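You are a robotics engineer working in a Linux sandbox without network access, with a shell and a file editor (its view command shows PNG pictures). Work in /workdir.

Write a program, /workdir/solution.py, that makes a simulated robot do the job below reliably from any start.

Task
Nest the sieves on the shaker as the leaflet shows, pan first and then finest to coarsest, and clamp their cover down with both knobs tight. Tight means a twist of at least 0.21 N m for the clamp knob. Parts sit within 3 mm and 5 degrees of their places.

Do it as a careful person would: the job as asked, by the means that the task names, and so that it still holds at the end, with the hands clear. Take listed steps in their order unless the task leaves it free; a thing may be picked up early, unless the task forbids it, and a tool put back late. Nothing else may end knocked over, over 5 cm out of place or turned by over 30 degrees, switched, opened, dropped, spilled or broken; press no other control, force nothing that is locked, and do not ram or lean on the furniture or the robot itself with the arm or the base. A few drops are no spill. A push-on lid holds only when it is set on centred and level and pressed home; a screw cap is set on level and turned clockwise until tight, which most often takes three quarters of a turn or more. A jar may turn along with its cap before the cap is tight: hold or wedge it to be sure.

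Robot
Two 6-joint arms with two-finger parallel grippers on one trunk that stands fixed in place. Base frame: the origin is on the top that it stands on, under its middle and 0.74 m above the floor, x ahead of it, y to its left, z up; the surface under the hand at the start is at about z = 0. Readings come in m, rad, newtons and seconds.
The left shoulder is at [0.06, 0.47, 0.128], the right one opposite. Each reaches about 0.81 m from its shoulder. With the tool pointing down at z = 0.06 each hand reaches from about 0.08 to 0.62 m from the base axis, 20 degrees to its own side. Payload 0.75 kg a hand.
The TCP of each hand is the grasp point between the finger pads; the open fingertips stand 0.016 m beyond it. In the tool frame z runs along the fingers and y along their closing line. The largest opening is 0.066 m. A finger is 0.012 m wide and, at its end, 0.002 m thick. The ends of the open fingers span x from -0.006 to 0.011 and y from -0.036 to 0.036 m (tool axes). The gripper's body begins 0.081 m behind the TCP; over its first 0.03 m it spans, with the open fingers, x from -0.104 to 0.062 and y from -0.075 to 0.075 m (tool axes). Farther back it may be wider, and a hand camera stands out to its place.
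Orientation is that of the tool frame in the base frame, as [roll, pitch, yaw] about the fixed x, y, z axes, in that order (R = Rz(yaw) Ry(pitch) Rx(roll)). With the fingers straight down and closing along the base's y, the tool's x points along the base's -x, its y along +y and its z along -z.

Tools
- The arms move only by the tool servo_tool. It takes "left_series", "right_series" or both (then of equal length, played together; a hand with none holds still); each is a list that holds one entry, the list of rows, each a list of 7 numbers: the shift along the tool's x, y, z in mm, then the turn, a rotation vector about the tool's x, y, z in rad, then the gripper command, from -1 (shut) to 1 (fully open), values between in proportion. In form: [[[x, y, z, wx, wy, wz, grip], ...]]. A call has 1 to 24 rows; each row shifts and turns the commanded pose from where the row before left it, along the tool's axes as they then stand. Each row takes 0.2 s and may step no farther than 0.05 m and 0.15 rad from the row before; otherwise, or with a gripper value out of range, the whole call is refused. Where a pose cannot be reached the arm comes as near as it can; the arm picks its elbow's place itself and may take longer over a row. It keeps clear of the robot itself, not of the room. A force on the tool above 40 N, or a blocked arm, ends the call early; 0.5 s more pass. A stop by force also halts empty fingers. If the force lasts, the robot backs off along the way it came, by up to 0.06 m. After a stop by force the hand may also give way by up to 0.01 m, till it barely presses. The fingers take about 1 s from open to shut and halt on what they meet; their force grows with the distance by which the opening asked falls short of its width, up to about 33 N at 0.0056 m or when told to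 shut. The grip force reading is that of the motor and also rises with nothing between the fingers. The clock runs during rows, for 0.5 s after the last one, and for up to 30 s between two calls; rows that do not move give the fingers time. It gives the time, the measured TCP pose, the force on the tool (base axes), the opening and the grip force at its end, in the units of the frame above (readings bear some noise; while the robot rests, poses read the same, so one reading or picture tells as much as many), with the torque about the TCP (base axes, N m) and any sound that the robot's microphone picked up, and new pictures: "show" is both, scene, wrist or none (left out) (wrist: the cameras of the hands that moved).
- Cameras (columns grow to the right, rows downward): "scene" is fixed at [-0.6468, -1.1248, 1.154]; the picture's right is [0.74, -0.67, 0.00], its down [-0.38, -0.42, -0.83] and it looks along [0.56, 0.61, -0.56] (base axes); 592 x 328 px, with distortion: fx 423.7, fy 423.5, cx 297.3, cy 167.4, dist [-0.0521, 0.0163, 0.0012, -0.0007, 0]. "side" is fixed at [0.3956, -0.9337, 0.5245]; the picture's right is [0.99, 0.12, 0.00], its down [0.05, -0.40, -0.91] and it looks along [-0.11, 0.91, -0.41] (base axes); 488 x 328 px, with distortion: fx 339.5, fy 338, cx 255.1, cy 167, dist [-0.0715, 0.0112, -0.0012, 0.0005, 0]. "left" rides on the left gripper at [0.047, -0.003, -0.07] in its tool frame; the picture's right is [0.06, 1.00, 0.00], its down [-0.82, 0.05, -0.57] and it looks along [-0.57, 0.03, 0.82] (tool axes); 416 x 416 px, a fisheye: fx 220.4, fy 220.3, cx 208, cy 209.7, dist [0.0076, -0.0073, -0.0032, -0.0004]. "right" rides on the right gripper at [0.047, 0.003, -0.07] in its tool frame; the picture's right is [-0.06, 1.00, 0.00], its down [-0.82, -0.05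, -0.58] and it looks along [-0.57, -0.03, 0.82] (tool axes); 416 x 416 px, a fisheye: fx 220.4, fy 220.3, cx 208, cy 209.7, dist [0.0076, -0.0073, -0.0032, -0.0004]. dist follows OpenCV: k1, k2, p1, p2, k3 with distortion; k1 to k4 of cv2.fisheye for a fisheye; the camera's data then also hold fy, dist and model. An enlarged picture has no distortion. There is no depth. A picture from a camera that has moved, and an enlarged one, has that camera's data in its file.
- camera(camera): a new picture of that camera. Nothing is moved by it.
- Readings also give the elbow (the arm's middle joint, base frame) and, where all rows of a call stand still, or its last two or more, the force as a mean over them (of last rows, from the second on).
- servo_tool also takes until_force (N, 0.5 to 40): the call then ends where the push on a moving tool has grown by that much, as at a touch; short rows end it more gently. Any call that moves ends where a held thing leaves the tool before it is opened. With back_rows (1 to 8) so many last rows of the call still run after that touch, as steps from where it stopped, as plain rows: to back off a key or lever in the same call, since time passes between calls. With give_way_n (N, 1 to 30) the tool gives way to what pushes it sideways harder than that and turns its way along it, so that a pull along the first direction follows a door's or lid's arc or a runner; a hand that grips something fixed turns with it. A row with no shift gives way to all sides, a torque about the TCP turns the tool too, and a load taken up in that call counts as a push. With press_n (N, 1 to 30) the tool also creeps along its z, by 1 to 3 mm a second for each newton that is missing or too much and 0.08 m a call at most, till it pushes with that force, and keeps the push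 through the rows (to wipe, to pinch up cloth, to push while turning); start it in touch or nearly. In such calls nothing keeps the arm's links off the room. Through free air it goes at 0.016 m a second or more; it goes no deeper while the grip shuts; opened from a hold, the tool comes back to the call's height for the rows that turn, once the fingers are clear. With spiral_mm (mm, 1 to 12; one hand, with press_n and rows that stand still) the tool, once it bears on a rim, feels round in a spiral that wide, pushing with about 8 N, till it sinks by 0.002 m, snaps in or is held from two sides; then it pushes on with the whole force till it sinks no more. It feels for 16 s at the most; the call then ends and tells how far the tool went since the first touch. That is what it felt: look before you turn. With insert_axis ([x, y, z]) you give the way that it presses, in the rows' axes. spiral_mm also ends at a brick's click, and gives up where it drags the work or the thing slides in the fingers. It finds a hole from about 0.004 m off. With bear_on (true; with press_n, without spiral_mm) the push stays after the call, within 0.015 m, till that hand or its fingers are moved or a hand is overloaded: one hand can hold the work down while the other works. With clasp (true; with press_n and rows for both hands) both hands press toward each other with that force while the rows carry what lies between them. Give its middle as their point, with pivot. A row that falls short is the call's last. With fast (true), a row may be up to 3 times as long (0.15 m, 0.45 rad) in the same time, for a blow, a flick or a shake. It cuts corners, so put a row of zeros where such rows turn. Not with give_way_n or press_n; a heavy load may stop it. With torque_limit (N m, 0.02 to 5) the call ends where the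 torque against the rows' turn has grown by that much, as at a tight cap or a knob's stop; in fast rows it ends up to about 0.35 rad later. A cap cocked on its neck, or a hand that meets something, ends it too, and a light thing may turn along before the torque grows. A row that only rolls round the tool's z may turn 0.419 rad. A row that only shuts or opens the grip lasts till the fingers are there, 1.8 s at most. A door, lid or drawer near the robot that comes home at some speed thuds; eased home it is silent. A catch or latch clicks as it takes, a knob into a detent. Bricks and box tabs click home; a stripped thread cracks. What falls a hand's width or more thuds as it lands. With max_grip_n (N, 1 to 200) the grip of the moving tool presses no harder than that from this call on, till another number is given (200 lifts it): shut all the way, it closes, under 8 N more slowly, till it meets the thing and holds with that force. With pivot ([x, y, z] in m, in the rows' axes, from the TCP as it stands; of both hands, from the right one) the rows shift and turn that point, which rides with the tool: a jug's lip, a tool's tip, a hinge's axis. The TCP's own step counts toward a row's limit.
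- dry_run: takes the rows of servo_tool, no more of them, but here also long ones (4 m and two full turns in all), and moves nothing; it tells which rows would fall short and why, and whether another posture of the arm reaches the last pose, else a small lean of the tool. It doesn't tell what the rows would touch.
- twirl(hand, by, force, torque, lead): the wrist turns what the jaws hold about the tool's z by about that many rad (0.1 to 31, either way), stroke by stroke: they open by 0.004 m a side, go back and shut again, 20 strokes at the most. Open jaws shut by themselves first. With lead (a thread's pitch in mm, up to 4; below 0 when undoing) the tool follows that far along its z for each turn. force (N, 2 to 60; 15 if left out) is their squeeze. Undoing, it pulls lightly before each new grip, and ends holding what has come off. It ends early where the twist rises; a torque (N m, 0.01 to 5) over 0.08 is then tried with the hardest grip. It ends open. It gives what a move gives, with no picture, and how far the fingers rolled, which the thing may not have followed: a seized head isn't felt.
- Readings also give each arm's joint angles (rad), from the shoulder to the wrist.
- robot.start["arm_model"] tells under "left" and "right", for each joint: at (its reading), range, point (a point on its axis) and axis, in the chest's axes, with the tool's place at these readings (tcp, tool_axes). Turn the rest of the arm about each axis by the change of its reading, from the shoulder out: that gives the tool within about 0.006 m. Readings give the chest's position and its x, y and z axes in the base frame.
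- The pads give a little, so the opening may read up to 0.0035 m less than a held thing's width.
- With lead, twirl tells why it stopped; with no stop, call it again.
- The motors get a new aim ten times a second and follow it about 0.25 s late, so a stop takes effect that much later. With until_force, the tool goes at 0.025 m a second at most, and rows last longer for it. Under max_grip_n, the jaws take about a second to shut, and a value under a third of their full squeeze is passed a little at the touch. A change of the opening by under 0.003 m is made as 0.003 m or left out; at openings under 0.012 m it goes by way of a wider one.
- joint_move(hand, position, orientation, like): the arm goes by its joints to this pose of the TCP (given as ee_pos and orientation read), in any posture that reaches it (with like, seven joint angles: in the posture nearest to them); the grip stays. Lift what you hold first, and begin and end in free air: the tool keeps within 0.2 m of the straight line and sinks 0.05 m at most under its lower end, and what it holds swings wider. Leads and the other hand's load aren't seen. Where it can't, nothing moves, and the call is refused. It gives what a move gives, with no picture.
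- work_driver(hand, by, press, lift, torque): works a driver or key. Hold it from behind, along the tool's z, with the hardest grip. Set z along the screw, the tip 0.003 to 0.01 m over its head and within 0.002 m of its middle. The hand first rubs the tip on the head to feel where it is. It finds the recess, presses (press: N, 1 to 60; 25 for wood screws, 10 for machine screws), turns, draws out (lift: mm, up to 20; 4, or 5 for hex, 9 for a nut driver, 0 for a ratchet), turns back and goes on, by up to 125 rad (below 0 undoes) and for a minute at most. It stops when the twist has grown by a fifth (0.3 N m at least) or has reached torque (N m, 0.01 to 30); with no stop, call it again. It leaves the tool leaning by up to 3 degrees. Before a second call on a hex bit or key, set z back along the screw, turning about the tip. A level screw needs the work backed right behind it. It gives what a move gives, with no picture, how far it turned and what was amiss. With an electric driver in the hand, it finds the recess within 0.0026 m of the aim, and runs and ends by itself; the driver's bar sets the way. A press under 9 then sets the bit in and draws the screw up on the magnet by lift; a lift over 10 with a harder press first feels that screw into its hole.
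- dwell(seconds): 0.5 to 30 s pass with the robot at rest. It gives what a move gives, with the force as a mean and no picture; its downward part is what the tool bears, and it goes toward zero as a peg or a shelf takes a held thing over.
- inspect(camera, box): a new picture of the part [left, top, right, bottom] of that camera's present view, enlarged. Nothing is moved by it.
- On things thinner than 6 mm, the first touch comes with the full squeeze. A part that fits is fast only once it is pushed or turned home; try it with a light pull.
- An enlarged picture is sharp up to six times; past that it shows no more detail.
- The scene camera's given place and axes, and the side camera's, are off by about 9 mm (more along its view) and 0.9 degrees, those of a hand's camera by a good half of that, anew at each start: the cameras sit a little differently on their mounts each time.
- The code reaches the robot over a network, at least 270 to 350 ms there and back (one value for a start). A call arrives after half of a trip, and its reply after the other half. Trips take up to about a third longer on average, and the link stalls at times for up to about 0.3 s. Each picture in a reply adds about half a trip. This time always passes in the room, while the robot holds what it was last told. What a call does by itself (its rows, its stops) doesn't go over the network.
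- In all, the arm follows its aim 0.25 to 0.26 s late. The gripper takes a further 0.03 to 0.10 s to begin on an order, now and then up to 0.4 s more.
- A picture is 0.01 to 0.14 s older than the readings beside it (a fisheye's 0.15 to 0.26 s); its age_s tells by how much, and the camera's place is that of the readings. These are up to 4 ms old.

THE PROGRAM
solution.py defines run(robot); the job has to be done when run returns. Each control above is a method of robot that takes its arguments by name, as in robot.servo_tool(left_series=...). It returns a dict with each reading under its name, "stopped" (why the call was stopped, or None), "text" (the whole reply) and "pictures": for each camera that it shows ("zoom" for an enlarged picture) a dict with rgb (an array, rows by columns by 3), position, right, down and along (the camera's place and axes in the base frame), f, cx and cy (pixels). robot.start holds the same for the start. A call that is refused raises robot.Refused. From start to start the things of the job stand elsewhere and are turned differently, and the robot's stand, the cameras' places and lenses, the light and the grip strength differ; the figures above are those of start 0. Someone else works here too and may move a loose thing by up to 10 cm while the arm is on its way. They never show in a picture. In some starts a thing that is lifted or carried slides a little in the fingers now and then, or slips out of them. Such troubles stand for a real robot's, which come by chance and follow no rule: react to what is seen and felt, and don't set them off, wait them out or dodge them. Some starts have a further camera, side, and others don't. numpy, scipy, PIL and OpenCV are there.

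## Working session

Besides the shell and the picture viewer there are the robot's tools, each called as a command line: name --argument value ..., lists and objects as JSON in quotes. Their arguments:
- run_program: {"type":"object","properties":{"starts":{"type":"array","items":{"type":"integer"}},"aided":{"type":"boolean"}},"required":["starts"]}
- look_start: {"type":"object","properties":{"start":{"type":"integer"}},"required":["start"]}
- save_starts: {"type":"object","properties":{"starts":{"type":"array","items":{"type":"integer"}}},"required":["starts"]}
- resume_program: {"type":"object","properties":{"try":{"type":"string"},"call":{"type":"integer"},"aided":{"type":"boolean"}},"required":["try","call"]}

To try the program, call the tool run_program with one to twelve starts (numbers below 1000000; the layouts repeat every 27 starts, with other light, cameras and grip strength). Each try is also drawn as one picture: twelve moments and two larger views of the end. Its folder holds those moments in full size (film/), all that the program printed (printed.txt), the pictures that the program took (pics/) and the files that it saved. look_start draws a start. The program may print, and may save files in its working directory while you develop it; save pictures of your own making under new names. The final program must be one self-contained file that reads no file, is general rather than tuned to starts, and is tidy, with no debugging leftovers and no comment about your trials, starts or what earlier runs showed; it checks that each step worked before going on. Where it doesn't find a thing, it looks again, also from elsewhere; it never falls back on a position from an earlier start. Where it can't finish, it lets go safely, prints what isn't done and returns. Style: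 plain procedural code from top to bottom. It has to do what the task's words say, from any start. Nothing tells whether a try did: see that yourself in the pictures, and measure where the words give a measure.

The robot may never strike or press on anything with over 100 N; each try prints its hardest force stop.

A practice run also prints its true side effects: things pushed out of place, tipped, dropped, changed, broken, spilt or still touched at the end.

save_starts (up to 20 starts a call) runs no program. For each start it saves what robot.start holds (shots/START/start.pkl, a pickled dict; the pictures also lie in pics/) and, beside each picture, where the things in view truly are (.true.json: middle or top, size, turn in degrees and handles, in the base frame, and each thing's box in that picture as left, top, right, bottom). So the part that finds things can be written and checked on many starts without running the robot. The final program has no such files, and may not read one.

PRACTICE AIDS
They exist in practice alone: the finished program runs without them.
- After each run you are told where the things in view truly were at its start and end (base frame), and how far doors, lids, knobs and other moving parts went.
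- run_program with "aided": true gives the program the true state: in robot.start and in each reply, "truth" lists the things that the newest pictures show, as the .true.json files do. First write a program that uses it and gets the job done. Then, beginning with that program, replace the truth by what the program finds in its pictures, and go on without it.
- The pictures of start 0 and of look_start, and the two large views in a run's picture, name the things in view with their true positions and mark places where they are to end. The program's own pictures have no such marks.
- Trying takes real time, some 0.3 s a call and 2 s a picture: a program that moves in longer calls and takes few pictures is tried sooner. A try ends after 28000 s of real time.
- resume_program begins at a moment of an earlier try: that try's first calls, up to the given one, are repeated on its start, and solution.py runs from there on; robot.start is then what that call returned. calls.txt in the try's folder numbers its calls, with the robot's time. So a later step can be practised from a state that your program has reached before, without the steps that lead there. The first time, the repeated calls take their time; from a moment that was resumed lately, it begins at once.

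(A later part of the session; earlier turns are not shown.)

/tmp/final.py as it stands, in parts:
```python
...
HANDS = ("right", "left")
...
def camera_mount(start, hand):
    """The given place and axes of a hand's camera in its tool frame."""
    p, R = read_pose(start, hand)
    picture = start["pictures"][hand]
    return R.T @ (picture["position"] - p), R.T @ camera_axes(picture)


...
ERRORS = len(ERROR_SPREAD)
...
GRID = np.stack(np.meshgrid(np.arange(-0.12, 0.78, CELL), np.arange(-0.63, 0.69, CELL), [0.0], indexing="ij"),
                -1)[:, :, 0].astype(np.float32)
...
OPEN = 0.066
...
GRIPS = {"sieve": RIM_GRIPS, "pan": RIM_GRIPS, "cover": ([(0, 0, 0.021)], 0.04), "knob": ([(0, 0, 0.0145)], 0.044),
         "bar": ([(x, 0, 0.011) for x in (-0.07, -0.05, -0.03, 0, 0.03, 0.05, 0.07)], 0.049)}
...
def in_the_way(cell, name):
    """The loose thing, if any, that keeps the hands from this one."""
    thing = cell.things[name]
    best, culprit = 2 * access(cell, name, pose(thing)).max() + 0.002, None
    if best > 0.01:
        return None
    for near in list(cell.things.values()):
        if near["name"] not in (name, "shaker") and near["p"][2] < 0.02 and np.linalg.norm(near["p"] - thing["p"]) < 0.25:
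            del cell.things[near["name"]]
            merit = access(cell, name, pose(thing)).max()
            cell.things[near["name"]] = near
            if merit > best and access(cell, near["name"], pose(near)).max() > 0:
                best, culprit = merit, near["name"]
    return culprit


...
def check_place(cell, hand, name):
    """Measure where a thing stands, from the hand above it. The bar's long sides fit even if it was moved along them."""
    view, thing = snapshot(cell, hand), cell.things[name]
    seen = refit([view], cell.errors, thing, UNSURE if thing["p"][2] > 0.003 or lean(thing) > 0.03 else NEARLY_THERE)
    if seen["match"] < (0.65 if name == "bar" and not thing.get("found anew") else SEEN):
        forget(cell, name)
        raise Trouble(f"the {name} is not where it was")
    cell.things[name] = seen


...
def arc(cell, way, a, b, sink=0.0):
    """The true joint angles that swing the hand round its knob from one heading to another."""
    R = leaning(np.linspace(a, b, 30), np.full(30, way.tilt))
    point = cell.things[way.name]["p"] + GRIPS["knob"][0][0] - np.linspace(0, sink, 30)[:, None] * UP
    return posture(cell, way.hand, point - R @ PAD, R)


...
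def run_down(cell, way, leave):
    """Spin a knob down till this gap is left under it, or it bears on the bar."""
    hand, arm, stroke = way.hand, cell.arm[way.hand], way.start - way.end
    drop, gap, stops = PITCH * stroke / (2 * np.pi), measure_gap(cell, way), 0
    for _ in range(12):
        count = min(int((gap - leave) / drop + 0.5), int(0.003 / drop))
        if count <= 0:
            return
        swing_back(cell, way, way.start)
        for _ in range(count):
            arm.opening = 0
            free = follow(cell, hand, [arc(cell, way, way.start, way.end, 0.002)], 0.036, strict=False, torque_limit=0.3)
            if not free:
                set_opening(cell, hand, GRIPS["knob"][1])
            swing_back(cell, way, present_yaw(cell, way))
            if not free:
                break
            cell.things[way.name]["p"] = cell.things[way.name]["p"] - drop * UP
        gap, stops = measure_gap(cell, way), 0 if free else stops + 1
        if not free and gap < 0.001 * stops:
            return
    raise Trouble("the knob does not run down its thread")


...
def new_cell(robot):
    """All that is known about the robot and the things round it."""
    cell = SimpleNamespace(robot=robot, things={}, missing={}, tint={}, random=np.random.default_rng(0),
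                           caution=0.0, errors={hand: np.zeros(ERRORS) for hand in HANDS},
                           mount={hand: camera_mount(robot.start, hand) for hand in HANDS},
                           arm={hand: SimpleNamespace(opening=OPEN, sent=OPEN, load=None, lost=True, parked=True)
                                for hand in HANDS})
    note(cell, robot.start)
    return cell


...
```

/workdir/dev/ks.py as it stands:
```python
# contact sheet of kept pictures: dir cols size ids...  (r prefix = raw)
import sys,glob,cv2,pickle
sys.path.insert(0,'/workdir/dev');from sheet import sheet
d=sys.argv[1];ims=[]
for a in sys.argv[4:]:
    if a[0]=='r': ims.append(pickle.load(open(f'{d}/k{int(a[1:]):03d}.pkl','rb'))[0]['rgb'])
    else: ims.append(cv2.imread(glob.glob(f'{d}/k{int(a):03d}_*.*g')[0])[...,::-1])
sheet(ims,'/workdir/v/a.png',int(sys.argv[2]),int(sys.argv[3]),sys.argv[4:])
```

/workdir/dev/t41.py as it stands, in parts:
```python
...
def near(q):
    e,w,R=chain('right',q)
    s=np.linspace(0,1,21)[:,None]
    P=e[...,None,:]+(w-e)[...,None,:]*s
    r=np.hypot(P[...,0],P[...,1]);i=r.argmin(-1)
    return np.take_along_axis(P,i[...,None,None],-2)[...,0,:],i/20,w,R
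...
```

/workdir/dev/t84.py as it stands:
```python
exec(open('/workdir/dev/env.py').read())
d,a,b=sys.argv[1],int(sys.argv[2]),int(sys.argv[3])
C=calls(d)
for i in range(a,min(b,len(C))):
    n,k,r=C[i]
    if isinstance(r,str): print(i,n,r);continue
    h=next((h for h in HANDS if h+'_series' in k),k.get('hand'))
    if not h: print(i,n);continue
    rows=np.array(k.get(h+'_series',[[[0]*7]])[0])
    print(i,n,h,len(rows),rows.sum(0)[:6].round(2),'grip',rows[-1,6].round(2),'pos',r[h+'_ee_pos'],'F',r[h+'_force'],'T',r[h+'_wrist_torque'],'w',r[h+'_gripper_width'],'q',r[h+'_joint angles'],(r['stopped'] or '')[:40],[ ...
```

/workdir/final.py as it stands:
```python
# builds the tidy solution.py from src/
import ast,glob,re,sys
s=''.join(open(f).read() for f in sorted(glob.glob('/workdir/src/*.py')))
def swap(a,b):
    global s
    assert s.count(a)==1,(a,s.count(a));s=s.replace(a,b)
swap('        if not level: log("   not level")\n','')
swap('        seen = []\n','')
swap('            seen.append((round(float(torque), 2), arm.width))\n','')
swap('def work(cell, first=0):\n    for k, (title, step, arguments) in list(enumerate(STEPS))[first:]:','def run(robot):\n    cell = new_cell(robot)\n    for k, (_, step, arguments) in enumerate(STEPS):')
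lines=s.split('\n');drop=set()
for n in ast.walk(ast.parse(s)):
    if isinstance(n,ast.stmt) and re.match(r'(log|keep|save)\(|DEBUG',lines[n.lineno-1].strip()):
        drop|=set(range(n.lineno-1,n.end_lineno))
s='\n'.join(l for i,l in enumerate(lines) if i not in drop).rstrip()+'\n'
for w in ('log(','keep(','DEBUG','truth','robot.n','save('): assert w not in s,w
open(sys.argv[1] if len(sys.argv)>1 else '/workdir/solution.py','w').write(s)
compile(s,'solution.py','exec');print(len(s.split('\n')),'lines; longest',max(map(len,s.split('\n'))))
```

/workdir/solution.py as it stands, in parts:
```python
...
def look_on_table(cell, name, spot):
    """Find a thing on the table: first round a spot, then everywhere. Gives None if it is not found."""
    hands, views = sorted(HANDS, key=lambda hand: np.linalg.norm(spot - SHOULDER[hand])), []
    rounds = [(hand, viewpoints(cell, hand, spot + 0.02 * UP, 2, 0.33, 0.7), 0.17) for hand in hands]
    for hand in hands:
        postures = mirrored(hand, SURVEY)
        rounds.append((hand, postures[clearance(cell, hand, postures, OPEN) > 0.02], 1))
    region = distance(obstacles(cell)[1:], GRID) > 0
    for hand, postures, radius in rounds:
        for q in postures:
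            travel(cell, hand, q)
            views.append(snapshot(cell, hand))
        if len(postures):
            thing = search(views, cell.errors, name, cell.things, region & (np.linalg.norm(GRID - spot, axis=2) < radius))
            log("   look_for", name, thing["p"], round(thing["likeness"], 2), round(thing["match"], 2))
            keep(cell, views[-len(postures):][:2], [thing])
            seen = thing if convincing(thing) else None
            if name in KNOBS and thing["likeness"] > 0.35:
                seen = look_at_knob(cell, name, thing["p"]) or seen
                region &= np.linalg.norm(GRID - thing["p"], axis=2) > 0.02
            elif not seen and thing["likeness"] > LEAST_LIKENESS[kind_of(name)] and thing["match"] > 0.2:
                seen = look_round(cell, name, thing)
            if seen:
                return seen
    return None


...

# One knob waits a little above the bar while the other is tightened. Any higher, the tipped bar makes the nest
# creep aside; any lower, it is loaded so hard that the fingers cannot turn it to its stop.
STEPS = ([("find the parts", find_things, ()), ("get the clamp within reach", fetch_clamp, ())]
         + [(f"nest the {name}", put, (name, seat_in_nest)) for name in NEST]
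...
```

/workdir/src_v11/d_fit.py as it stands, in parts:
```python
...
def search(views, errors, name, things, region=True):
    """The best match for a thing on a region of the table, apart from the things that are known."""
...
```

View /workdir/runs/055_start88/film.png

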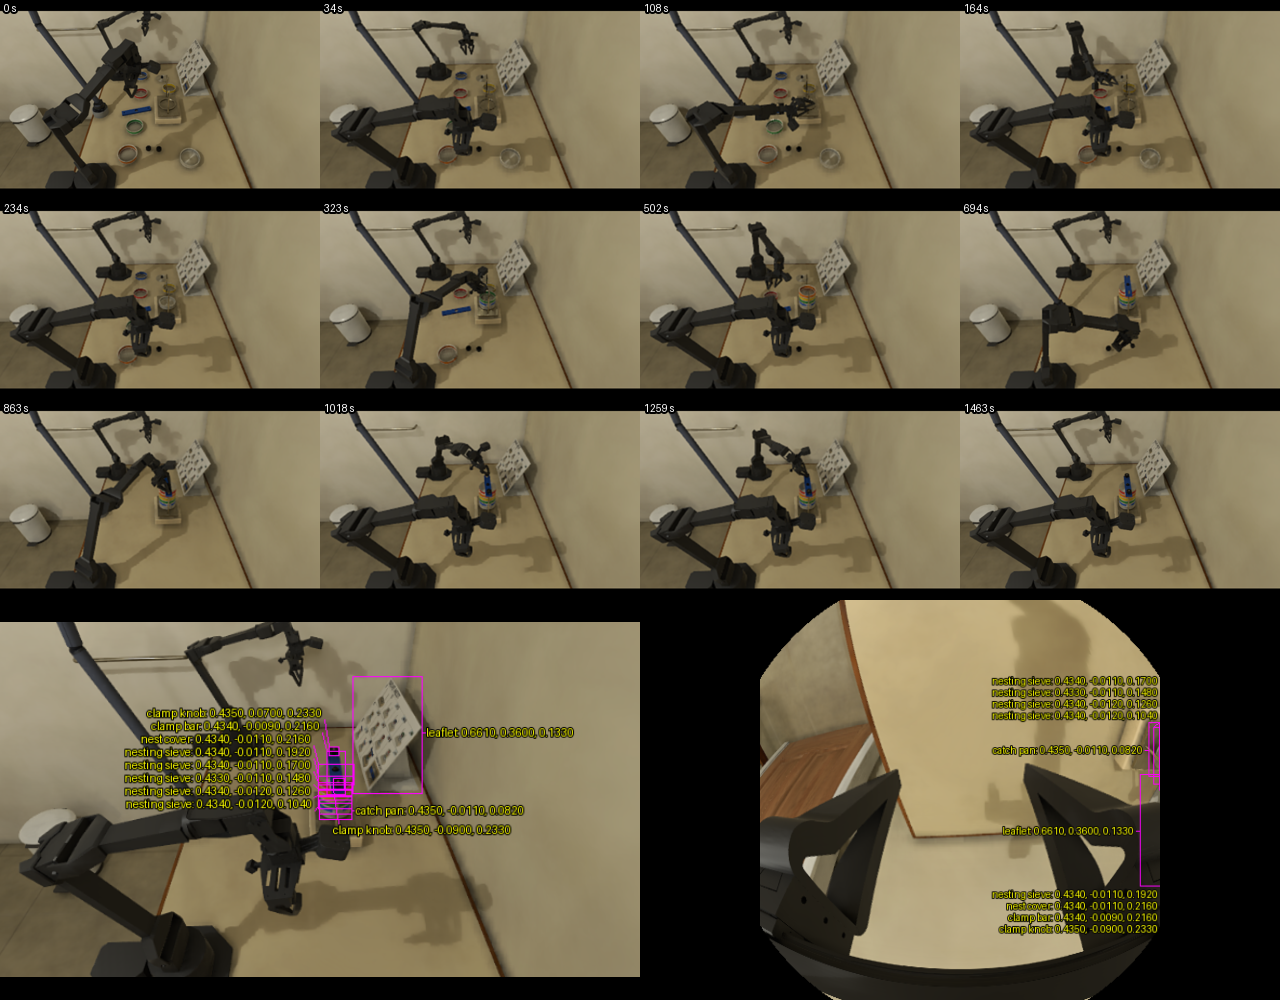

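```bash
cd /workdir && python final.py && cat src/b_pic.py src/c_find.py && sed -n 1,95p src/d_fit.py && sed -n 240,290p src/d_fit.py
```

```text
1861 lines; longest 124
# ---------------------------------------------------------------- pictures

# Direction of each colour in the plane (red - green, blue - green), and the least saturation that counts.
HUE = {"blue": (-0.32, 0.95, 0.24), "green": (-0.92, -0.39, 0.04), "yellow": (0.2, -0.98, 0.12),
       "orange": (0.8, -0.6, 0.04), "red": (1.0, -0.03, 0.05), "bar": (-0.32, 0.95, 0.4)}


def camera_axes(picture):
    U, _, V = np.linalg.svd(np.array([picture["right"], picture["down"], picture["along"]]).T)
    return U @ V


def read_pose(reply, hand):
    turn = Rotation.from_euler("xyz", reply[hand + "_orientation"])
    return np.array(reply[hand + "_ee_pos"]), turn.as_matrix()


def camera_mount(start, hand):
    """The given place and axes of a hand's camera in its tool frame."""
    p, R = read_pose(start, hand)
    picture = start["pictures"][hand]
    return R.T @ (picture["position"] - p), R.T @ camera_axes(picture)


def make_view(hand, mount, picture):
    """A picture together with the joint readings at which it was taken."""
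    R = camera_axes(picture) @ mount[1].T
    return dict(picture, hand=hand, mount=mount, wide=picture.get("model") == "fisheye",
                q=inverse(AS_READ[hand], picture["position"] - R @ mount[0], R))


# The likely errors of an arm: six joint offsets, shift and turn of its camera, shift and lean of its root.
ERROR_SPREAD = np.array([0.05] * 6 + [0.006] * 3 + [0.009] * 3 + [0.002] * 3 + [0.0035] * 2)
ERRORS = len(ERROR_SPREAD)


def true_root(hand, errors):
    return SHOULDER[hand] + errors[12:15], rot([*errors[15:], 0])


def eye(view, errors):
    """True place and axes of a view's camera."""
    p, R = forward(true_root(view["hand"], errors), view["q"] + errors[:6])
    return p + R @ (view["mount"][0] + errors[6:9]), R @ rot(errors[9:12]) @ view["mount"][1]


def lens(view, c):
    """Pixels of points given in the camera's axes."""
    if view["wide"]:
        r = np.hypot(c[..., 0], c[..., 1]) + 1e-12
        a = np.arctan2(r, c[..., 2])
        xy = c[..., :2] * (a * np.polyval([*view["dist"][::-1], 1], np.minimum(a * a, 1.7)) / r)[..., None]
    else:
        xy = c[..., :2] / np.maximum(c[..., 2:], 1e-3)
    return xy * [view["f"], view.get("fy", view["f"])] + [view["cx"], view["cy"]]


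def sample(image, pixels):
    """Image values at pixels given as an array of rows by columns by 2; zero outside."""
    return cv2.remap(image, np.clip(pixels, -9, 9999).astype(np.float32), None, cv2.INTER_LINEAR)


def table_tint(views):
    """The colour of the table top, which fills most of these views."""
    rgb = np.concatenate([v["rgb"][30:160:3, 90:330:3].reshape(-1, 3) for v in views]).astype(np.float32) + 1
    rgb = rgb[rgb.mean(1) > 0.7 * np.median(rgb.mean(1))]
    return np.median(rgb / rgb.mean(1, keepdims=True), 0)


def develop(view, tint):
    """Add brightness and two colour channels, and a mask of what the dark robot does not cover."""
    rgb = cv2.GaussianBlur(view["rgb"].astype(np.float32), (0, 0), 0.6) / tint
    grey = rgb.mean(2)
    level = np.percentile(grey, 75)
    scale = 0.7 * cv2.GaussianBlur(grey, (0, 0), 25) + 0.4 * level + 3
    view["F"] = np.dstack([grey, rgb[..., 0] - rgb[..., 1], rgb[..., 2] - rgb[..., 1]]) / scale[..., None]
    dark = (cv2.GaussianBlur(rgb, (0, 0), 1).max(2) < 0.45 * level) & (np.ptp(rgb, axis=2) < 0.2 * level)
    dark = cv2.morphologyEx(dark.astype(np.uint8), cv2.MORPH_OPEN, np.ones((5, 5), np.uint8))
    labels = cv2.connectedComponents(dark)[1]
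    border = np.concatenate([labels[0], labels[-1], labels[:, 0], labels[:, -1]])
    robot = np.isin(labels, border[border > 0]).astype(np.uint8)
    robot[[0, -1]] = robot[:, [0, -1]] = 1
    view["open"] = 1 - cv2.dilate(robot, np.ones((7, 7), np.uint8)).astype(np.float32)
    return view


# ---------------------------------------------------------------- finding things

SIEVES = ("blue", "green", "yellow", "orange", "red")
CELL = 0.003
GRID = np.stack(np.meshgrid(np.arange(-0.12, 0.78, CELL), np.arange(-0.63, 0.69, CELL), [0.0], indexing="ij"),
                -1)[:, :, 0].astype(np.float32)
KERNEL_X, KERNEL_Y = np.mgrid[-40:41, -40:41] * CELL
KERNEL_R = np.hypot(KERNEL_X, KERNEL_Y)


def screened(view, place, points):
    """Which of these points near the table the shaker hides, in a view that knows where it stands."""
    shaker, hidden = view.get("shaker"), np.zeros(points.shape[:-1], bool)
    for *half, z in ((0.08, 0.11, 0.032), (0.08, 0.11, 0.049), (0.062, 0.094, 0.065)) if shaker else ():
        crossing = points + (place - points) * ((z - points[..., 2:]) / (place[2] - points[..., 2:]))
        hidden |= (np.abs((crossing - shaker["p"]) @ shaker["R"][:, :2]) < half).all(-1)
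    return hidden


def overhead(view, errors, z):
    """A view mapped onto the level plane at height z, and how well it shows each cell."""
    place, axes = eye(view, errors)
    ray = GRID + (z * UP - place).astype(np.float32)
    pixels = lens(view, ray @ axes.astype(np.float32))
    far = np.linalg.norm(ray, axis=2)
    good = np.clip((0.75 - far) / 0.15, 0, 1) * np.clip((-ray[..., 2] / far - 0.3) / 0.15, 0, 1)
    return sample(view["F"], pixels), sample(view["open"], pixels) * good * ~screened(view, place, place + ray)


def hue_match(F, name):
    a, b, floor = HUE[name]
    toward, aside = F[..., 1] * a + F[..., 2] * b, np.abs(F[..., 1] * b - F[..., 2] * a)
    return np.clip(((toward - (2.6 if name in ("orange", "red") else 1) * aside) / (F[..., 0] + 0.2) - floor) / 0.15, 0, 1)


def edge_directions(F):
    """Edge directions as unit vectors of the doubled angle, shortened where the edge is faint."""
    gx, gy = cv2.Sobel(F, -1, 0, 1) / 8, cv2.Sobel(F, -1, 1, 0) / 8
    return np.dstack([(gx * gx - gy * gy).sum(2), 2 * (gx * gy).sum(2)]) / ((gx * gx + gy * gy).sum(2) + 4e-4)[..., None]


def blend(layers, channel):
    total = sum(np.atleast_3d(channel(F)) * weight[..., None] for F, weight in layers)
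    return np.squeeze(total / (sum(weight for _, weight in layers) + 0.2)[..., None]).astype(np.float32)


def mean_over(image, region, weights=1.0):
    return cv2.filter2D(image, -1, (region * weights / region.sum()).astype(np.float32), borderType=cv2.BORDER_CONSTANT)


def band(inner, outer):
    return (KERNEL_R >= inner) & (KERNEL_R < outer)


def circle_match(layers, radius):
    directions, a = blend(layers, edge_directions), 2 * np.arctan2(KERNEL_Y, KERNEL_X)
    ring = band(radius - 0.004, radius + 0.004)
    return mean_over(directions[..., 0], ring, np.cos(a)) + mean_over(directions[..., 1], ring, np.sin(a))


def darkness(F):
    return np.clip((0.5 - F[..., 0] - np.hypot(F[..., 1], F[..., 2]) / 2) / 0.2, 0, 1)


def chart(layers, kind):
    """For each cell, how much the layers look as if a thing of this kind stood there."""
    if kind in SIEVES:
        image = blend(layers, lambda F: hue_match(F, kind))
        halves = [mean_over(image, band(0.042, 0.056) & half) for half in
                  (KERNEL_X > 0, KERNEL_X < 0, KERNEL_Y > 0, KERNEL_Y < 0)]
        return (np.mean(halves, 0) + np.min(halves, 0)) / 2 - mean_over(image, band(0, 0.03) | band(0.068, 0.078))
    if kind == "bar":
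        image, best = blend(layers, lambda F: hue_match(F, kind)), 0
        for a in np.arange(0, np.pi, np.pi / 16):
            along = np.abs(KERNEL_X * np.cos(a) + KERNEL_Y * np.sin(a))
            across = np.abs(KERNEL_Y * np.cos(a) - KERNEL_X * np.sin(a))
            inside = (along < 0.096) & (across < 0.018)
            around = (along < 0.118) & (across < 0.04) & ~inside
            best = np.maximum(best, mean_over(image, inside | around, np.where(inside, 2.7, -1.3)))
        return best
    if kind == "knob":
        image = blend(layers, darkness)
        return mean_over(image, band(0, 0.015)) - mean_over(image, band(0.023, 0.035))
    if kind == "shaker":
        return circle_match(layers, 0.0505)
    knob = np.clip(mean_over(blend(layers, darkness), band(0, 0.01)) / 0.4, 0, 1)
    return circle_match(layers, 0.0495) * (knob if kind == "cover" else 1 - knob)


CHART_HEIGHT = {"bar": 0.008, "cover": 0.008, "knob": 0.014, "pan": 0.029, "shaker": 0.071}


def peaks(score, count, apart=0.02):
    """The highest cells of a chart, best first, with their values."""
    found, score = [], score.copy()
    for _ in range(count):
        cell = np.unravel_index(score.argmax(), score.shape)
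        found.append((GRID[cell].astype(float), score[cell]))
        score[np.linalg.norm(GRID - GRID[cell], axis=2) < apart] = -1
    return found


def sightings(views, layers, name):
    """Where single views show the middle of a coloured thing, as far as they agree: the place, and each view's pixel."""
    found = [(view, *peaks(chart([layer], name), 1)[0]) for view, layer in zip(views, layers)]
    found = [entry for entry in found if entry[2] > (0.5 if name == "bar" else 0.12)]
    support = [sum(value ** 2 for _, b, value in found if np.linalg.norm(a - b) < 0.07) for _, a, _ in found]
    middle, pixels = found[np.argmax(support)][1] if found else np.zeros(3), []
    for view, spot, _ in found:
        place, axes = eye(view, np.zeros(ERRORS))
        if np.linalg.norm(spot - middle) < 0.12:
            pixels.append((view, lens(view, (spot + 0.018 * UP - place) @ axes)))
    return middle[:2], pixels


def rough_errors(views):
    """First estimate of both arms' errors, from the middles of the coloured things in single views."""
    names, layers = SIEVES + ("bar",), [overhead(view, np.zeros(ERRORS), 0.018) for view in views]
    spots, marks = zip(*[sightings(views, layers, name) for name in names])

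    def misfit(x, softening):
        errors, middles = x[:2 * ERRORS].reshape(2, -1), x[2 * ERRORS:].reshape(-1, 2)
        out = list(errors / ERROR_SPREAD * 0.5)
        for name, middle, pixels in zip(names, middles, marks):
            for view, pixel in pixels:
                place, axes = eye(view, errors[HANDS.index(view["hand"])])
                off = (lens(view, (np.append(middle, 0.008 if name == "bar" else 0.018) - place) @ axes) - pixel) / 3
                out.append(off / (1 + off @ off) ** softening)
        return np.concatenate(out)

    x = np.concatenate([np.zeros(2 * ERRORS), *spots])
    for softening in (0.25, 0.4):
        x = least_squares(misfit, x, x_scale=0.02, max_nfev=25, args=(softening,)).x
    return dict(zip(HANDS, x[:2 * ERRORS].reshape(2, -1)))


# ---------------------------------------------------------------- fitting edges

PLAIN, COLOUR, DARK = 0, 1, 2
# Circular edges in mm: radius, height, what marks the edge, the way to the marked side (outward, upward),
# and the range in which it shows, as the cosine between the outward direction and the way to the camera.
CIRCLES = {
    "sieve": [(51.0, 30.0, PLAIN, (1, 0), -1, 0.03), (47.1, 26.6, COLOUR, (0, -1), -1, -0.08),
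              (47.0, 29.0, PLAIN, (1, 0), 0.1, 1), (50.3, 26.7, COLOUR, (0, -1), 0.2, 1),
              (50.3, 11.9, COLOUR, (0, 1), 0.2, 1), (46.7, 11.5, COLOUR, (0, 1), -0.85, -0.15),
              (50.4, 7.0, PLAIN, (1, 0), 0.2, 1)],
    "pan": [(50.9, 30.1, PLAIN, (1, 0), -1, 0.03), (47.7, 30.3, PLAIN, (1, 0), 0.1, 1),
            (46.8, 29.2, PLAIN, (1, 0), -1, -0.1), (50.8, 8.1, PLAIN, (1, 0), 0.1, 1)],
    "cover": [(51.0, 8.8, PLAIN, (1, 0), -1, 0), (50.9, 5.1, PLAIN, (1, 0), 0.05, 1),
              (8.9, 9.4, DARK, (-1, 0), 0.1, 1), (8.8, 25.8, DARK, (-1, 0), -1, -0.05)],
    "knob": [(14.2, 8.0, DARK, (-1, 0), 0, 1), (14.3, 19.4, DARK, (-1, 0), -1, 0)],
    "near knob": [(14.6, 7.7, DARK, (-1, 0), 0.2, 1), (12.9, 21.0, DARK, (-1, 0), -1, -0.2),
                  (4.2, 21.0, DARK, (-1, 0), -1, 1), (8.3, 0.0, PLAIN, (1, 0), 0.5, 1)],
    "shaker": [(54.0, 73.0, PLAIN, (1, 0), -1, 0), (47.0, 73.0, PLAIN, (1, 0), -1, 1),
               (54.0, 65.0, PLAIN, (1, 0), 0.2, 1)],
    "bar": [],
}
ROD_APART, ROD_RADIUS, ROD_TOP = 0.08, 0.004, 0.2415
# Half length, half width, bottom and top.
SLABS = {"bar": (0.0957, 0.018, 0.0, 0.012), "shaker": (0.062, 0.094, 0.055, 0.065)}


def kind_of(name):
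    return "sieve" if name in SIEVES else name.split()[0]


def lean(thing):
    return np.linalg.norm(thing["R"][:2, 2])


def tumbled_outline(camera):
    """The outline of a knob's black head and bright hub from any side, in rows like those of outline."""
    out, rows = rz(np.linspace(0, 2 * np.pi, 30, endpoint=False))[..., 0], []
    for radius, z, mark, upward in ((14.2, 20, DARK, -1), (14.2, 8.7, DARK, 1), (8.3, 0, PLAIN, 0),
                                    (4.2, 0, DARK, 0), (4.2, 21, PLAIN, 0)):
        rows += [[*(way * radius + UP * z), *np.cross(UP, way), *(UP * upward - way), mark] for way in out]
    for side in np.outer((1, -1), unit(np.cross(UP, camera))):
        for radius, heights, mark in ((14.2, range(10, 20, 2), DARK), (8.3, range(1, 7, 2), PLAIN)):
            rows += [[*(side * radius + UP * z), *UP, *-side, mark] for z in heights]
    rows, steps = np.array(rows), np.arange(-30, 31)
    ray = rows[:, None, :3] + unit(camera * 1000 - rows[:, :3])[:, None] * steps[:, None]
    radius, z = np.hypot(ray[..., 0], ray[..., 1]), ray[..., 2]
    inside = (radius < np.where(z > 9, 13.7, 7.8)) & (z > 0.4) & (z < 19.6)
    # The head's rims show only where nothing of the knob lies behind them either.
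    hidden = (inside & ((steps > 0) | (radius[:, steps == 0] > 14))).any(1)
    return rows[~hidden] / ([1000] * 3 + [1] * 7)


def outline(name, camera):
    """Edge points of a thing that show from a camera place, all in the thing's own axes.

    Each row holds the point, the edge's direction, the way to the marked side and the mark."""
    kind, rows = kind_of(name), []
    if kind == "tumbled":
        return tumbled_outline(camera)

    def add(points, tangents, toward, mark):
        edge = np.hstack([points, np.broadcast_to(tangents, points.shape), np.broadcast_to(toward, points.shape),
                          np.full((len(points), 1), mark)])
        if kind == "bar":
            swept = np.cumsum(np.linalg.norm(np.diff(unit(points - camera), axis=0), axis=1))
            edge = edge[np.unique(swept // 0.02, return_index=True)[1]]
        rows.append(edge)

    def circle(radius, middle, mark, toward, low, high):
        a = np.linspace(0, 2 * np.pi, 60 if radius > 0.02 else 30, endpoint=False)
        out = np.stack([np.cos(a), np.sin(a), 0 * a], 1)
        ray = camera - middle - out * radius
        facing = (unit(ray) * out).sum(1)
        shown = (facing >= low) & (facing <= high)
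        if kind == "sieve" and high < 0:
            at_rim = out * radius + ray * (0.03 - middle[2]) / ray[:, 2:].clip(1e-4)
            shown &= np.hypot(at_rim[:, 0], at_rim[:, 1]) < 0.0468
        out = out[shown]
        add(middle + out * radius, np.cross(UP, out), out * toward[0] + UP * toward[1], mark)

    for radius, z, *rest in CIRCLES["near knob" if kind == "knob" and np.linalg.norm(camera) < 0.125 else kind]:
        circle(radius / 1000, UP * z / 1000, *rest)
    if kind in SLABS:
        *half, bottom, top = SLABS[kind]
        for axis, sign in ((0, 1), (0, -1), (1, 1), (1, -1)):
            out, length = np.eye(3)[axis] * sign, half[1 - axis]
            count = int(length * (600 if kind == "bar" else 200)) + 5
            edge = out * half[axis] + np.outer(np.linspace(-0.9, 0.9, count) * length, np.cross(UP, out))
            near = camera @ out > half[axis]
            add(edge + UP * top, np.cross(UP, out), -out, PLAIN if near or kind == "shaker" else COLOUR)
            if near and kind == "bar":
                add(edge + UP * bottom, np.cross(UP, out), UP, COLOUR)
                for side in np.outer((1, -1), np.cross(UP, out)):
                    if camera @ side < length:
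                        corner = out * half[axis] + side * length


HEAD = np.array([0, 0, 0.0145])
# The ways in which a knob comes to rest: how far it is tipped, and how high the middle of its head then is.
RESTS = [(0.0, 0.0145), (np.pi / 4, 0.016), (np.pi / 2, 0.014), (np.pi, 0.0065)]


def dark_middle(view, errors, z):
    """Where the middle of what is dark in an enlarged view lies on the level plane at height z."""
    place, axes = eye(view, errors[view["hand"]])
    dark = np.argwhere(darkness(view["F"]) * view["open"] > 0.5)
    v, u = np.median(dark, 0) if len(dark) else (view["cy"], view["cx"])
    ray = axes @ [u - view["cx"], v - view["cy"], view["f"]]
    return place + ray * (z - place[2]) / ray[2]


def fit_resting(views, errors, name, spot):
    """The pose of the knob near a spot in these enlarged views, whichever way up it lies; in doubt, upright."""
    found, spread = [], np.diag([0.004, 0.004, 0.0005, 0.01, 0.01, 0.3])
    for tip, height in RESTS:
        middles = np.median([dark_middle(view, errors, height) for view in views], 0), np.append(spot[:2], height)
        for middle, yaw in [(middle, yaw) for middle in middles for yaw in np.arange(0, 2 * np.pi, 0.45)]:
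            R, aside = rz(yaw) @ ry(-tip), rz(yaw)[:, 0] * 0.003 * (np.sin(tip) < 0.1)
            guess = dict(name="tumbled", p=middle + aside - R @ HEAD, R=R)
            found.append(dict(fit(views, errors, guess, [7, 5, 4, 3, 2, 2], spread), name=name, tip=tip))
    log("   rests", [np.round([t["match"] for t in found if t["tip"] == tip], 2).max().item() for tip, _ in RESTS])
    return max(found, key=lambda t: t["match"] - 0.04 * (t["tip"] > 0))


def uncovered(things):
    """The cells of the table that neither the robot nor one of these things stands on."""
    free = np.linalg.norm(GRID, axis=2) > 0.07
    for shoulder in SHOULDER.values():
        free &= np.linalg.norm((GRID - shoulder)[..., :2], axis=2) > 0.13
    for thing in things:
        local = np.abs((GRID - thing["p"]) @ rz(heading(thing["R"][:, 0])))
        if thing["name"] in SLABS:
            half = (0.1, 0.022) if thing["name"] == "bar" else (0.08, 0.11)
            free &= (local[..., :2] > half).any(2)
        else:
            free &= np.hypot(local[..., 0], local[..., 1]) > (0.025 if kind_of(thing["name"]) == "knob" else 0.06)
    return free
```

```bash
cd /workdir && cat src/e_room.py; python -m pyflakes solution.py 2>&1 | head; awk 'length>120{print FILENAME": "FNR": "length}' solution.py
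```

```text
# ---------------------------------------------------------------- keeping clear

OPEN = 0.066
PARKED = np.array([0.0, -0.4, 1.75, 0, 1.6, 0])
# Spheres that cover the hand, in mm: x, y, z in the tool frame and radius. A finger's y counts from its pad.
FINGER = np.array([(2, 2, 11, 5.5)] + [(1.5 + side * x, y, z, r) for x, y, z, r in (
    (4.5, 5, 2, 6.5), (7, 8, -9, 9), (10, 11, -24, 12.5), (14, 13, -42, 15), (10, 15, -62, 17)) for side in (1, -1)]) / 1000
PALM = np.array([(x, y, -85, 18) for x in (-10, 10) for y in (-58, -35, -12, 12, 35, 58)]
                + [(50, 0, -79, 15), (-98, -9, -113, 25), (-98, 9, -113, 25), (-66, 0, -120, 26), (-14, 0, -114, 33),
                   (0, 0, -150, 44), (0, 0, -175, 42), (0, 0, -200, 45)]) / 1000
# Those that cover the forearm: how far from the elbow, how far along the wrist's pitch axis, and radius.
ARM = np.array([(along, 0, 52) for along in (0, 45, 90, 125, 160)]
               + [(along, side, 35) for along in (200, 230, 260) for side in (-27, 27)]) / 1000
# Upright blocks that cover each thing, in mm: x, y, half length, half width, rounding, top.
BLOCKS = {"sieve": [(0, 0, 0, 0, 51, 30)], "pan": [(0, 0, 0, 0, 51, 30)], "knob": [(0, 0, 0, 0, 15, 21)],
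          "cover": [(0, 0, 0, 0, 51, 9), (0, 0, 0, 0, 9, 29)], "bar": [(0, 0, 96, 18, 0, 12)],
          "shaker": [(0, 0, 80, 110, 0, 49), (0, 0, 62, 94, 0, 65), (0, 0, 0, 0, 54, 73),
                     (0, 80, 0, 0, 4, 240), (0, -80, 0, 0, 4, 240)]}


def load_spheres(name):
    """Spheres that cover a carried thing, in its own axes."""
    a = np.arange(16) * np.pi / 8
    if name == "bar":
        return np.array([(x, y, 0.006, 0.009) for x in np.linspace(-0.088, 0.088, 12) for y in (-0.01, 0.01)])
    if kind_of(name) == "knob":
        return np.array([(0, 0, 0.012, 0.015)])
    return np.stack([0.043 * np.cos(a), 0.043 * np.sin(a), 0 * a + 0.009, 0 * a + 0.009], 1)


def body(root, q, opening, load=None):
    """Middles and radii of spheres that cover hand, load and forearm; the fingertips' come first."""
    finger = FINGER + [0, opening / 2, 0, 0]
    spheres = [np.hstack([finger, finger * [1, -1, 1, 1]]).reshape(-1, 4), PALM]
    if load:
        own = load_spheres(load["name"])
        spheres.append(np.hstack([own[:, :3] @ load["R"].T + load["p"], own[:, 3:]]))
    spheres = np.vstack(spheres)
    elbow, wrist, R = chain(root, q)
    middles = (wrist + R[..., 2] * HAND)[..., None, :] + spheres[:, :3] @ np.swapaxes(R, -1, -2)
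    axes = np.stack([unit(wrist - elbow), (R @ rz(-q[..., 5]))[..., 1]], -2)
    return np.concatenate([middles, elbow[..., None, :] + ARM[:, :2] @ axes], -2), np.append(spheres[:, 3], ARM[:, 2])


def obstacles(cell, skip=(), floor=0.0):
    """The room and the things in it as blocks: x, y, heading, half length, half width, rounding, top, slant."""
    x, y, _ = cell.things["shaker"]["p"]
    table, post = (0, 0, 0, 2, 2, 0, floor, 0), (0, 0, 0, 0, 0, 0.055, 1, 0)
    walls = [(x + 0.85, 0, 0, 0.5, 2, 0, 1, 0), (0, y + 1.15, 0, 2, 0.5, 0, 1, 0)]
    mounts = [(*shoulder[:2], 0, 0, 0, 0.102, 0.26, 0) for shoulder in SHOULDER.values()]
    blocks = [table, post, *walls, *mounts, (*cell.leaflet + [0.15, 0.25], 0, 0.15, 0.25, 0, 0.27, 0.72)]
    for name, thing in cell.things.items():
        if name not in skip:
            for dx, dy, length, width, rounding, top in np.array(BLOCKS[kind_of(name)]) / 1000:
                middle = thing["p"] + thing["R"] @ [dx, dy, 0]
                blocks.append((*middle[:2], heading(thing["R"][:, 0]), length, width, rounding, thing["p"][2] + top, 0))
    return np.array(blocks)


def distance(blocks, points):
    """Distance from each point to the nearest block, up to 0.15 m; below zero inside it."""
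    px, py, pz = np.ascontiguousarray(points.reshape(-1, 3).T)
    nearest = np.full(len(px), 0.15)
    for x, y, turn, length, width, rounding, top, slant in blocks:
        reach = np.hypot(length, width) + rounding + 0.15 + slant * top
        near = np.flatnonzero((pz - top < nearest) & (np.abs(px - x) < reach) & (np.abs(py - y) < reach))
        dx, dy, above = px[near] - x - slant * pz[near], py[near] - y, pz[near] - top
        a = (np.abs(dx * np.cos(turn) + dy * np.sin(turn)) - length) / np.hypot(1, slant)
        b = np.abs(dy * np.cos(turn) - dx * np.sin(turn)) - width
        nearest[near] = np.minimum(nearest[near], outside(outside(a, b) - rounding, above))
    return nearest.reshape(points.shape[:-1])


def outside(a, b):
    """The distance from a corner, given the distances from its two faces."""
    return np.where((a > 0) & (b > 0), np.sqrt(a * a + b * b), np.maximum(a, b))


def other(hand):
    return HANDS[1 - HANDS.index(hand)]


def root_of(cell, hand):
    return true_root(hand, cell.errors[hand])


def posture(cell, hand, p, R):
    """The true joint angles that bring the tool to a pose."""
    return inverse(root_of(cell, hand), p, R)


def joints(cell, hand):
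    """The true joint angles."""
    return cell.arm[hand].q + cell.errors[hand][:6]


def tool(cell, hand):
    """The true pose of the tool."""
    return forward(root_of(cell, hand), joints(cell, hand))


def clearance(cell, hand, q, opening, load=None, grasping=None):
    """The free gap round the arm at these true joint angles; below zero also where a joint is out of range.

    On its way the arm keeps above the height of the loose things; grasping a thing, its fingertips may go low."""
    middles, radii = body(root_of(cell, hand), q, opening, load)
    if grasping:
        middles[..., :10, 2] += 0.02
    gaps = distance(obstacles(cell, [grasping], 0 if grasping else 0.03), middles) - radii
    theirs = body(AS_READ[other(hand)], mirrored(other(hand), PARKED), OPEN)[0]
    low, high = theirs.min(0) - 0.08, theirs.max(0) + 0.08
    apart = np.maximum(low - middles, middles - high).max(-1) - radii
    in_range = slack(hand, q - cell.errors[hand][:6]) > min(0.008, slack(hand, cell.arm[hand].q) - 0.005)
    return np.where(in_range, np.minimum(gaps - cell.caution * (radii > 0.03), apart).min(-1), -1)


def between(a, b, step):
    return np.linspace(a, b, int(np.ceil(np.abs(b - a).max() / step)) + 1)


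def route(cell, ends, samples, to_joints, gap, toll):
    """The cheapest chain of free straight legs from one end to the other by way of some samples, as joint angles."""
    at_ends = gap(to_joints(ends)) - 0.002
    if at_ends.min() < -0.5:
        raise Trouble("out of reach")

    def spare(states):
        """The gap beyond the one that is needed, which is smaller near a cramped end."""
        away = np.linalg.norm(states[:, None] - ends, axis=2)
        return gap(to_joints(states)) - (at_ends + 0.15 * (away - 0.02).clip(0)).min(1).clip(None, 0.015)

    nodes = [ends, samples[spare(samples) > 0.01][:250]]
    for end in ends[at_ends < 0.015]:
        near = end + cell.random.normal(size=(400, len(end))) * cell.random.uniform(0.015, 0.06, (400, 1))
        nodes.append(near[spare(near) > 0.004][:40])
    nodes = np.vstack(nodes)
    cost = np.linalg.norm(nodes[:, None] - nodes, axis=2) * (toll(nodes)[:, None] + toll(nodes)) + 0.03
    legs = {}
    for _ in range(1500):
        total, previous = dijkstra(cost, indices=1, return_predecessors=True)
        if not np.isfinite(total[0]):
            break
        order = [0]
        while order[-1] != 1:
            order.append(previous[order[-1]])
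        pairs = list(zip(order, order[1:]))
        for i, j in sorted(set(pairs) - set(legs), key=min):
            states = between(nodes[i], nodes[j], 0.006)
            legs[i, j] = to_joints(states)
            if (spare(states) < 0).any() or np.abs(np.diff(legs[i, j], axis=0)).max(initial=0) > 0.15:
                cost[i, j] = cost[j, i] = np.inf
                break
        else:
            return [legs[pair] for pair in pairs]
    raise Trouble("no free path")


JOINT_REACH = np.array([0.5, 0.5, 0.4, 0.2, 0.2, 0.12])


def moving_gap(cell, hand, q):
    """The free gap round the arm on its way, with its load or with open fingers."""
    arm = cell.arm[hand]
    return clearance(cell, hand, q, arm.width if arm.load else OPEN, arm.load)


def free_route(cell, hand, goal):
    """A path by the joints to these true angles."""
    ends = np.array([joints(cell, hand), goal])
    samples = ends[0] + cell.random.random((900, 1)) * (ends[1] - ends[0])
    samples += cell.random.normal(size=(900, 6)) * [0.3, 0.25, 0.3, 0.4, 0.35, 0.4] + [0, -0.15, 0, 0, 0, 0]
    return route(cell, ends * JOINT_REACH, samples * JOINT_REACH, lambda s: s / JOINT_REACH,
                 lambda q: moving_gap(cell, hand, q), lambda s: np.ones(len(s)))


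def level_route(cell, hand, p, R):
    """A low path on which the load stays level, to this tool pose."""
    here, turned = tool(cell, hand)
    change = posture(cell, hand, p, R) - joints(cell, hand)
    turn = change[0] - change[5] + wrap(heading(R[:, 1]) - heading(turned[:, 1]) - change[0] + change[5])
    ends = np.array([[*here, 0], [*p, 0.1 * turn]])
    samples = ends[0] + cell.random.random((1500, 1)) * (ends[1] - ends[0])
    samples += cell.random.normal(size=(1500, 4)) * [0.09, 0.09, 0.06, 0.04]
    return route(cell, ends, samples, lambda s: posture(cell, hand, s[:, :3], rz(s[:, 3] / 0.1 - turn) @ R),
                 lambda q: moving_gap(cell, hand, q), lambda s: 0.3 + 6 * s[:, 2].clip(0))


python3.13: No module named pyflakes
solution.py: 216: 123
solution.py: 222: 121
solution.py: 287: 121
solution.py: 608: 124
solution.py: 1107: 122
solution.py: 1247: 122
solution.py: 1270: 121
solution.py: 1669: 121
solution.py: 1842: 121
```

```bash
cd /workdir && python dev/ks.py runs/055_start89 3 420 60 61 62 63 65 67; python dev/t84.py runs/055_start89 386 402 | cut -c1-220; grep -h "rods:" -B2 runs/05[2-5]_start*/log.txt runs/043_start*/log.txt | grep "load" | awk '{print}' | python3 -c "
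import sys,re,numpy as np
for l in sys.stdin:
    m=re.search(r'turn \[([^\]]*)\]',l);v=np.array(m[1].split(),float)
    if np.hypot(*v[:2])>5: print(l.strip())
"
```

```text
386 camera
387 inspect
388 servo_tool left 4 [ 5.7   0.    7.1   0.   -0.01 -0.01] grip -1.0 pos [0.4372, 0.0752, 0.2652] F [11.4, -13.7, 7.0] T [0.16, 0.03, -0.07] w 0.0286 q [0.822, 0.421, 0.0, 0.911, -0.038, 1.41, 0.049]  []
389 servo_tool left 5 [ 6.3 -0.1 12.9 -0.   0.   0. ] grip -1.0 pos [0.4367, 0.0766, 0.2617] F [7.6, -8.3, 5.2] T [0.05, -0.13, -0.07] w 0.0286 q [0.82, 0.387, 0.0, 0.983, -0.038, 1.347, 0.051]  []
390 dwell
391 camera
392 inspect
393 servo_tool left 24 [-0.  -0.  -0.1 -0.   0.   0. ] grip -1.0 pos [0.4354, 0.0778, 0.2564] F [6.4, -6.9, 6.7] T [0.2, 0.18, -0.09] w 0.027 q [0.822, 0.394, 0.0, 0.983, -0.04, 1.361, 0.052]  []
394 dwell
395 camera
396 inspect
397 dwell
398 servo_tool left 2 [0. 0. 0. 0. 0. 0.] grip 0.33 pos [0.4354, 0.0778, 0.2563] F [-3.1, 3.6, -2.7] T [-0.1, -0.03, -0.02] w 0.0439 q [0.822, 0.393, 0.0, 0.984, -0.04, 1.36, 0.052]  []
399 servo_tool left 5 [-16.8    0.3  -31.1   -0.     0.01   0.01] grip 0.33 pos [0.435, 0.0785, 0.2948] F [-11.2, 11.2, -9.3] T [-0.04, -0.09, 0.09] w 0.0439 q [0.822, 0.442, 0.0, 0.773, -0.04, 1.522, 0.049]  []
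400 servo_tool left 5 [   8.8    -8.9  -108.     -0.11   -0.19    0.04] grip 1.0 pos [0.3884, 0.1053, 0.3823] F [9.2, -10.7, 10.9] T [0.06, 0.14, -0.13] w 0.066 q [0.92, 0.19, 0.0, 0.913, -0.202, 1.466, 0.089]  []
401 dwell
load [ 0.   1.2 -4.1] turn [ 7.8  1.3 -0. ] 0.79 156 width 0.0352
load [ 1.9 -2.3  1.4] turn [-13.6 -12.6  -3.1] 0.53 108 width 0.027
```

View /workdir/v/a.png

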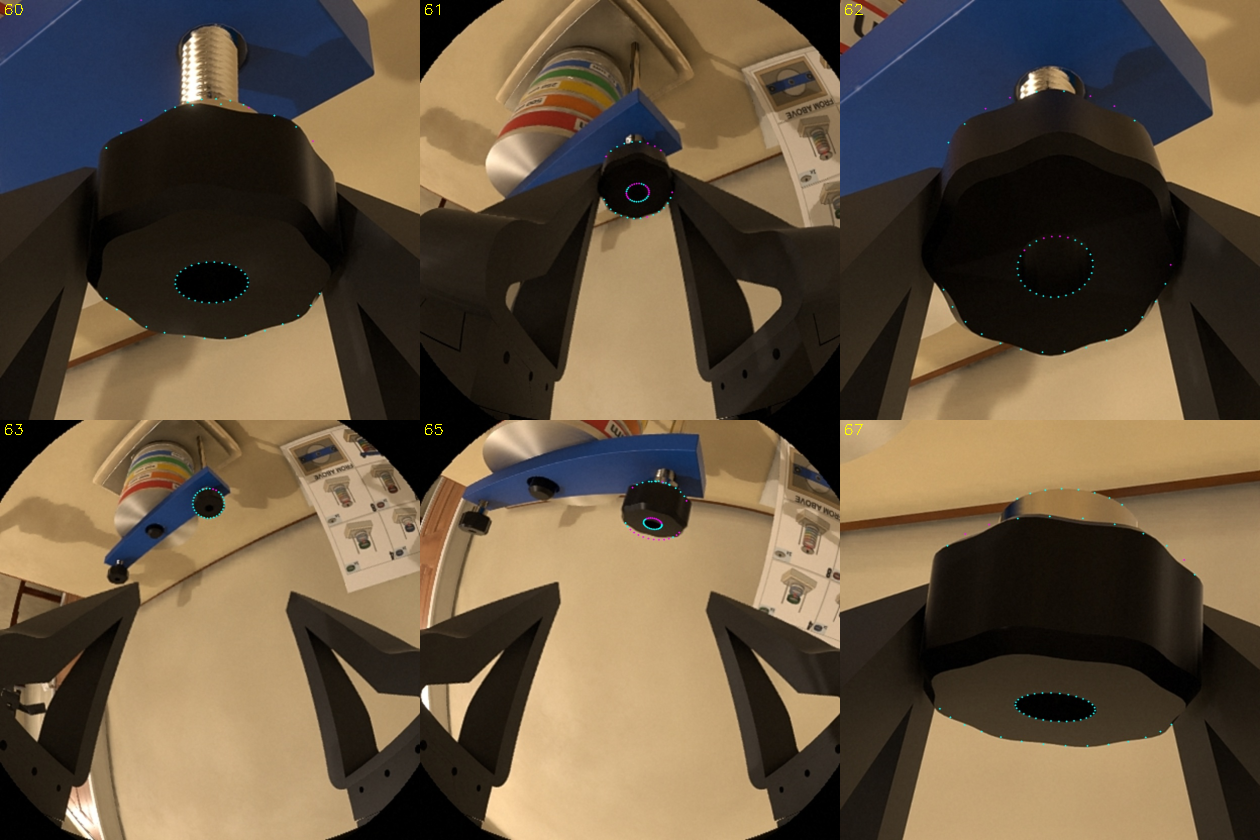

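```bash
cd /workdir && python - <<'E'
import glob
F={f:open(f).read() for f in glob.glob('src/*.py')}
def swap(a,b):
    hits=[f for f in F if a in F[f]]
    assert len(hits)==1 and F[hits[0]].count(a)==1,a
    F[hits[0]]=F[hits[0]].replace(a,b)
swap('''    return np.clip(((toward - (2.6 if name in ("orange", "red") else 1) * aside) / (F[..., 0] + 0.2) - floor) / 0.15, 0, 1)
''','''    strictness = 2.6 if name in ("orange", "red") else 1
    return np.clip(((toward - strictness * aside) / (F[..., 0] + 0.2) - floor) / 0.15, 0, 1)
''')
swap('''    return np.dstack([(gx * gx - gy * gy).sum(2), 2 * (gx * gy).sum(2)]) / ((gx * gx + gy * gy).sum(2) + 4e-4)[..., None]
''','''    size = (gx * gx + gy * gy).sum(2, keepdims=True) + 4e-4
    return np.dstack([(gx * gx - gy * gy).sum(2), 2 * (gx * gy).sum(2)]) / size
''')
swap('''"""Where single views show the middle of a coloured thing, as far as they agree: the place, and each view's pixel."""''',
     '''"""Where single views agree on the middle of a coloured thing: the place, and each view's pixel."""''')
swap('''FINGER = np.array([(2, 2, 11, 5.5)] + [(1.5 + side * x, y, z, r) for x, y, z, r in (
    (4.5, 5, 2, 6.5), (7, 8, -9, 9), (10, 11, -24, 12.5), (14, 13, -42, 15), (10, 15, -62, 17)) for side in (1, -1)]) / 1000
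''','''FINGER_EDGE = (4.5, 5, 2, 6.5), (7, 8, -9, 9), (10, 11, -24, 12.5), (14, 13, -42, 15), (10, 15, -62, 17)
FINGER = np.array([(2, 2, 11, 5.5)]
                  + [(1.5 + side * x, y, z, r) for x, y, z, r in FINGER_EDGE for side in (1, -1)]) / 1000
''')
swap('''            thing = search(views, cell.errors, name, cell.things, region & (np.linalg.norm(GRID - spot, axis=2) < radius))
''','''            within = np.linalg.norm(GRID - spot, axis=2) < radius
            thing = search(views, cell.errors, name, cell.things, region & within)
''')
swap('''        if near["name"] not in (name, "shaker") and near["p"][2] < 0.02 and np.linalg.norm(near["p"] - thing["p"]) < 0.25:
''','''        loose = near["name"] not in (name, "shaker") and near["p"][2] < 0.02
        if loose and np.linalg.norm(near["p"] - thing["p"]) < 0.25:
''')
swap('''"""Measure where a thing stands, from the hand above it. The bar's long sides fit even if it was moved along them."""''',
     '''"""Measure where a thing stands, from the hand above it.

    The bar has to match better, since its long sides fit even if it was moved along them."""''')
swap('''    point = cell.things[way.name]["p"] + GRIPS''','''    point = cell.things[way.name]["p"] + GRIPS''')
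swap('''    cell = SimpleNamespace(robot=robot, things={}, missing={}, tint={}, random=np.random.default_rng(0),
                           caution=0.0, errors={hand: np.zeros(ERRORS) for hand in HANDS},
                           mount={hand: camera_mount(robot.start, hand) for hand in HANDS},
                           arm={hand: SimpleNamespace(opening=OPEN, sent=OPEN, owed=0, load=None, lost=True, parked=True)
                                for hand in HANDS})
''','''    arms = {hand: SimpleNamespace(opening=OPEN, sent=OPEN, owed=0, load=None, lost=True, parked=True) for hand in HANDS}
    cell = SimpleNamespace(robot=robot, arm=arms, things={}, missing={}, tint={}, random=np.random.default_rng(0),
                           caution=0.0, errors={hand: np.zeros(ERRORS) for hand in HANDS},
                           mount={hand: camera_mount(robot.start, hand) for hand in HANDS})
''')
swap('''# One knob waits a little above the bar while the other is tightened. Any higher, the tipped bar makes the nest
# creep aside; any lower, it is loaded so hard that the fingers cannot turn it to its stop.
''','''# One knob waits a little above the bar while the other is tightened, so that the bar can tip only slightly.
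''')
swap('''    for _ in range(12):
        count =''','''    for _ in range(12):
        count =''')
for f,s in F.items(): open(f,'w').write(s)
E
python final.py; awk 'length>120{print FILENAME": "FNR": "$0}' solution.py
```

```text
1866 lines; longest 121
solution.py: 1676:             free = follow(cell, hand, [arc(cell, way, way.start, way.end, 0.002)], 0.036, strict=False, torque_limit=0.3)
```

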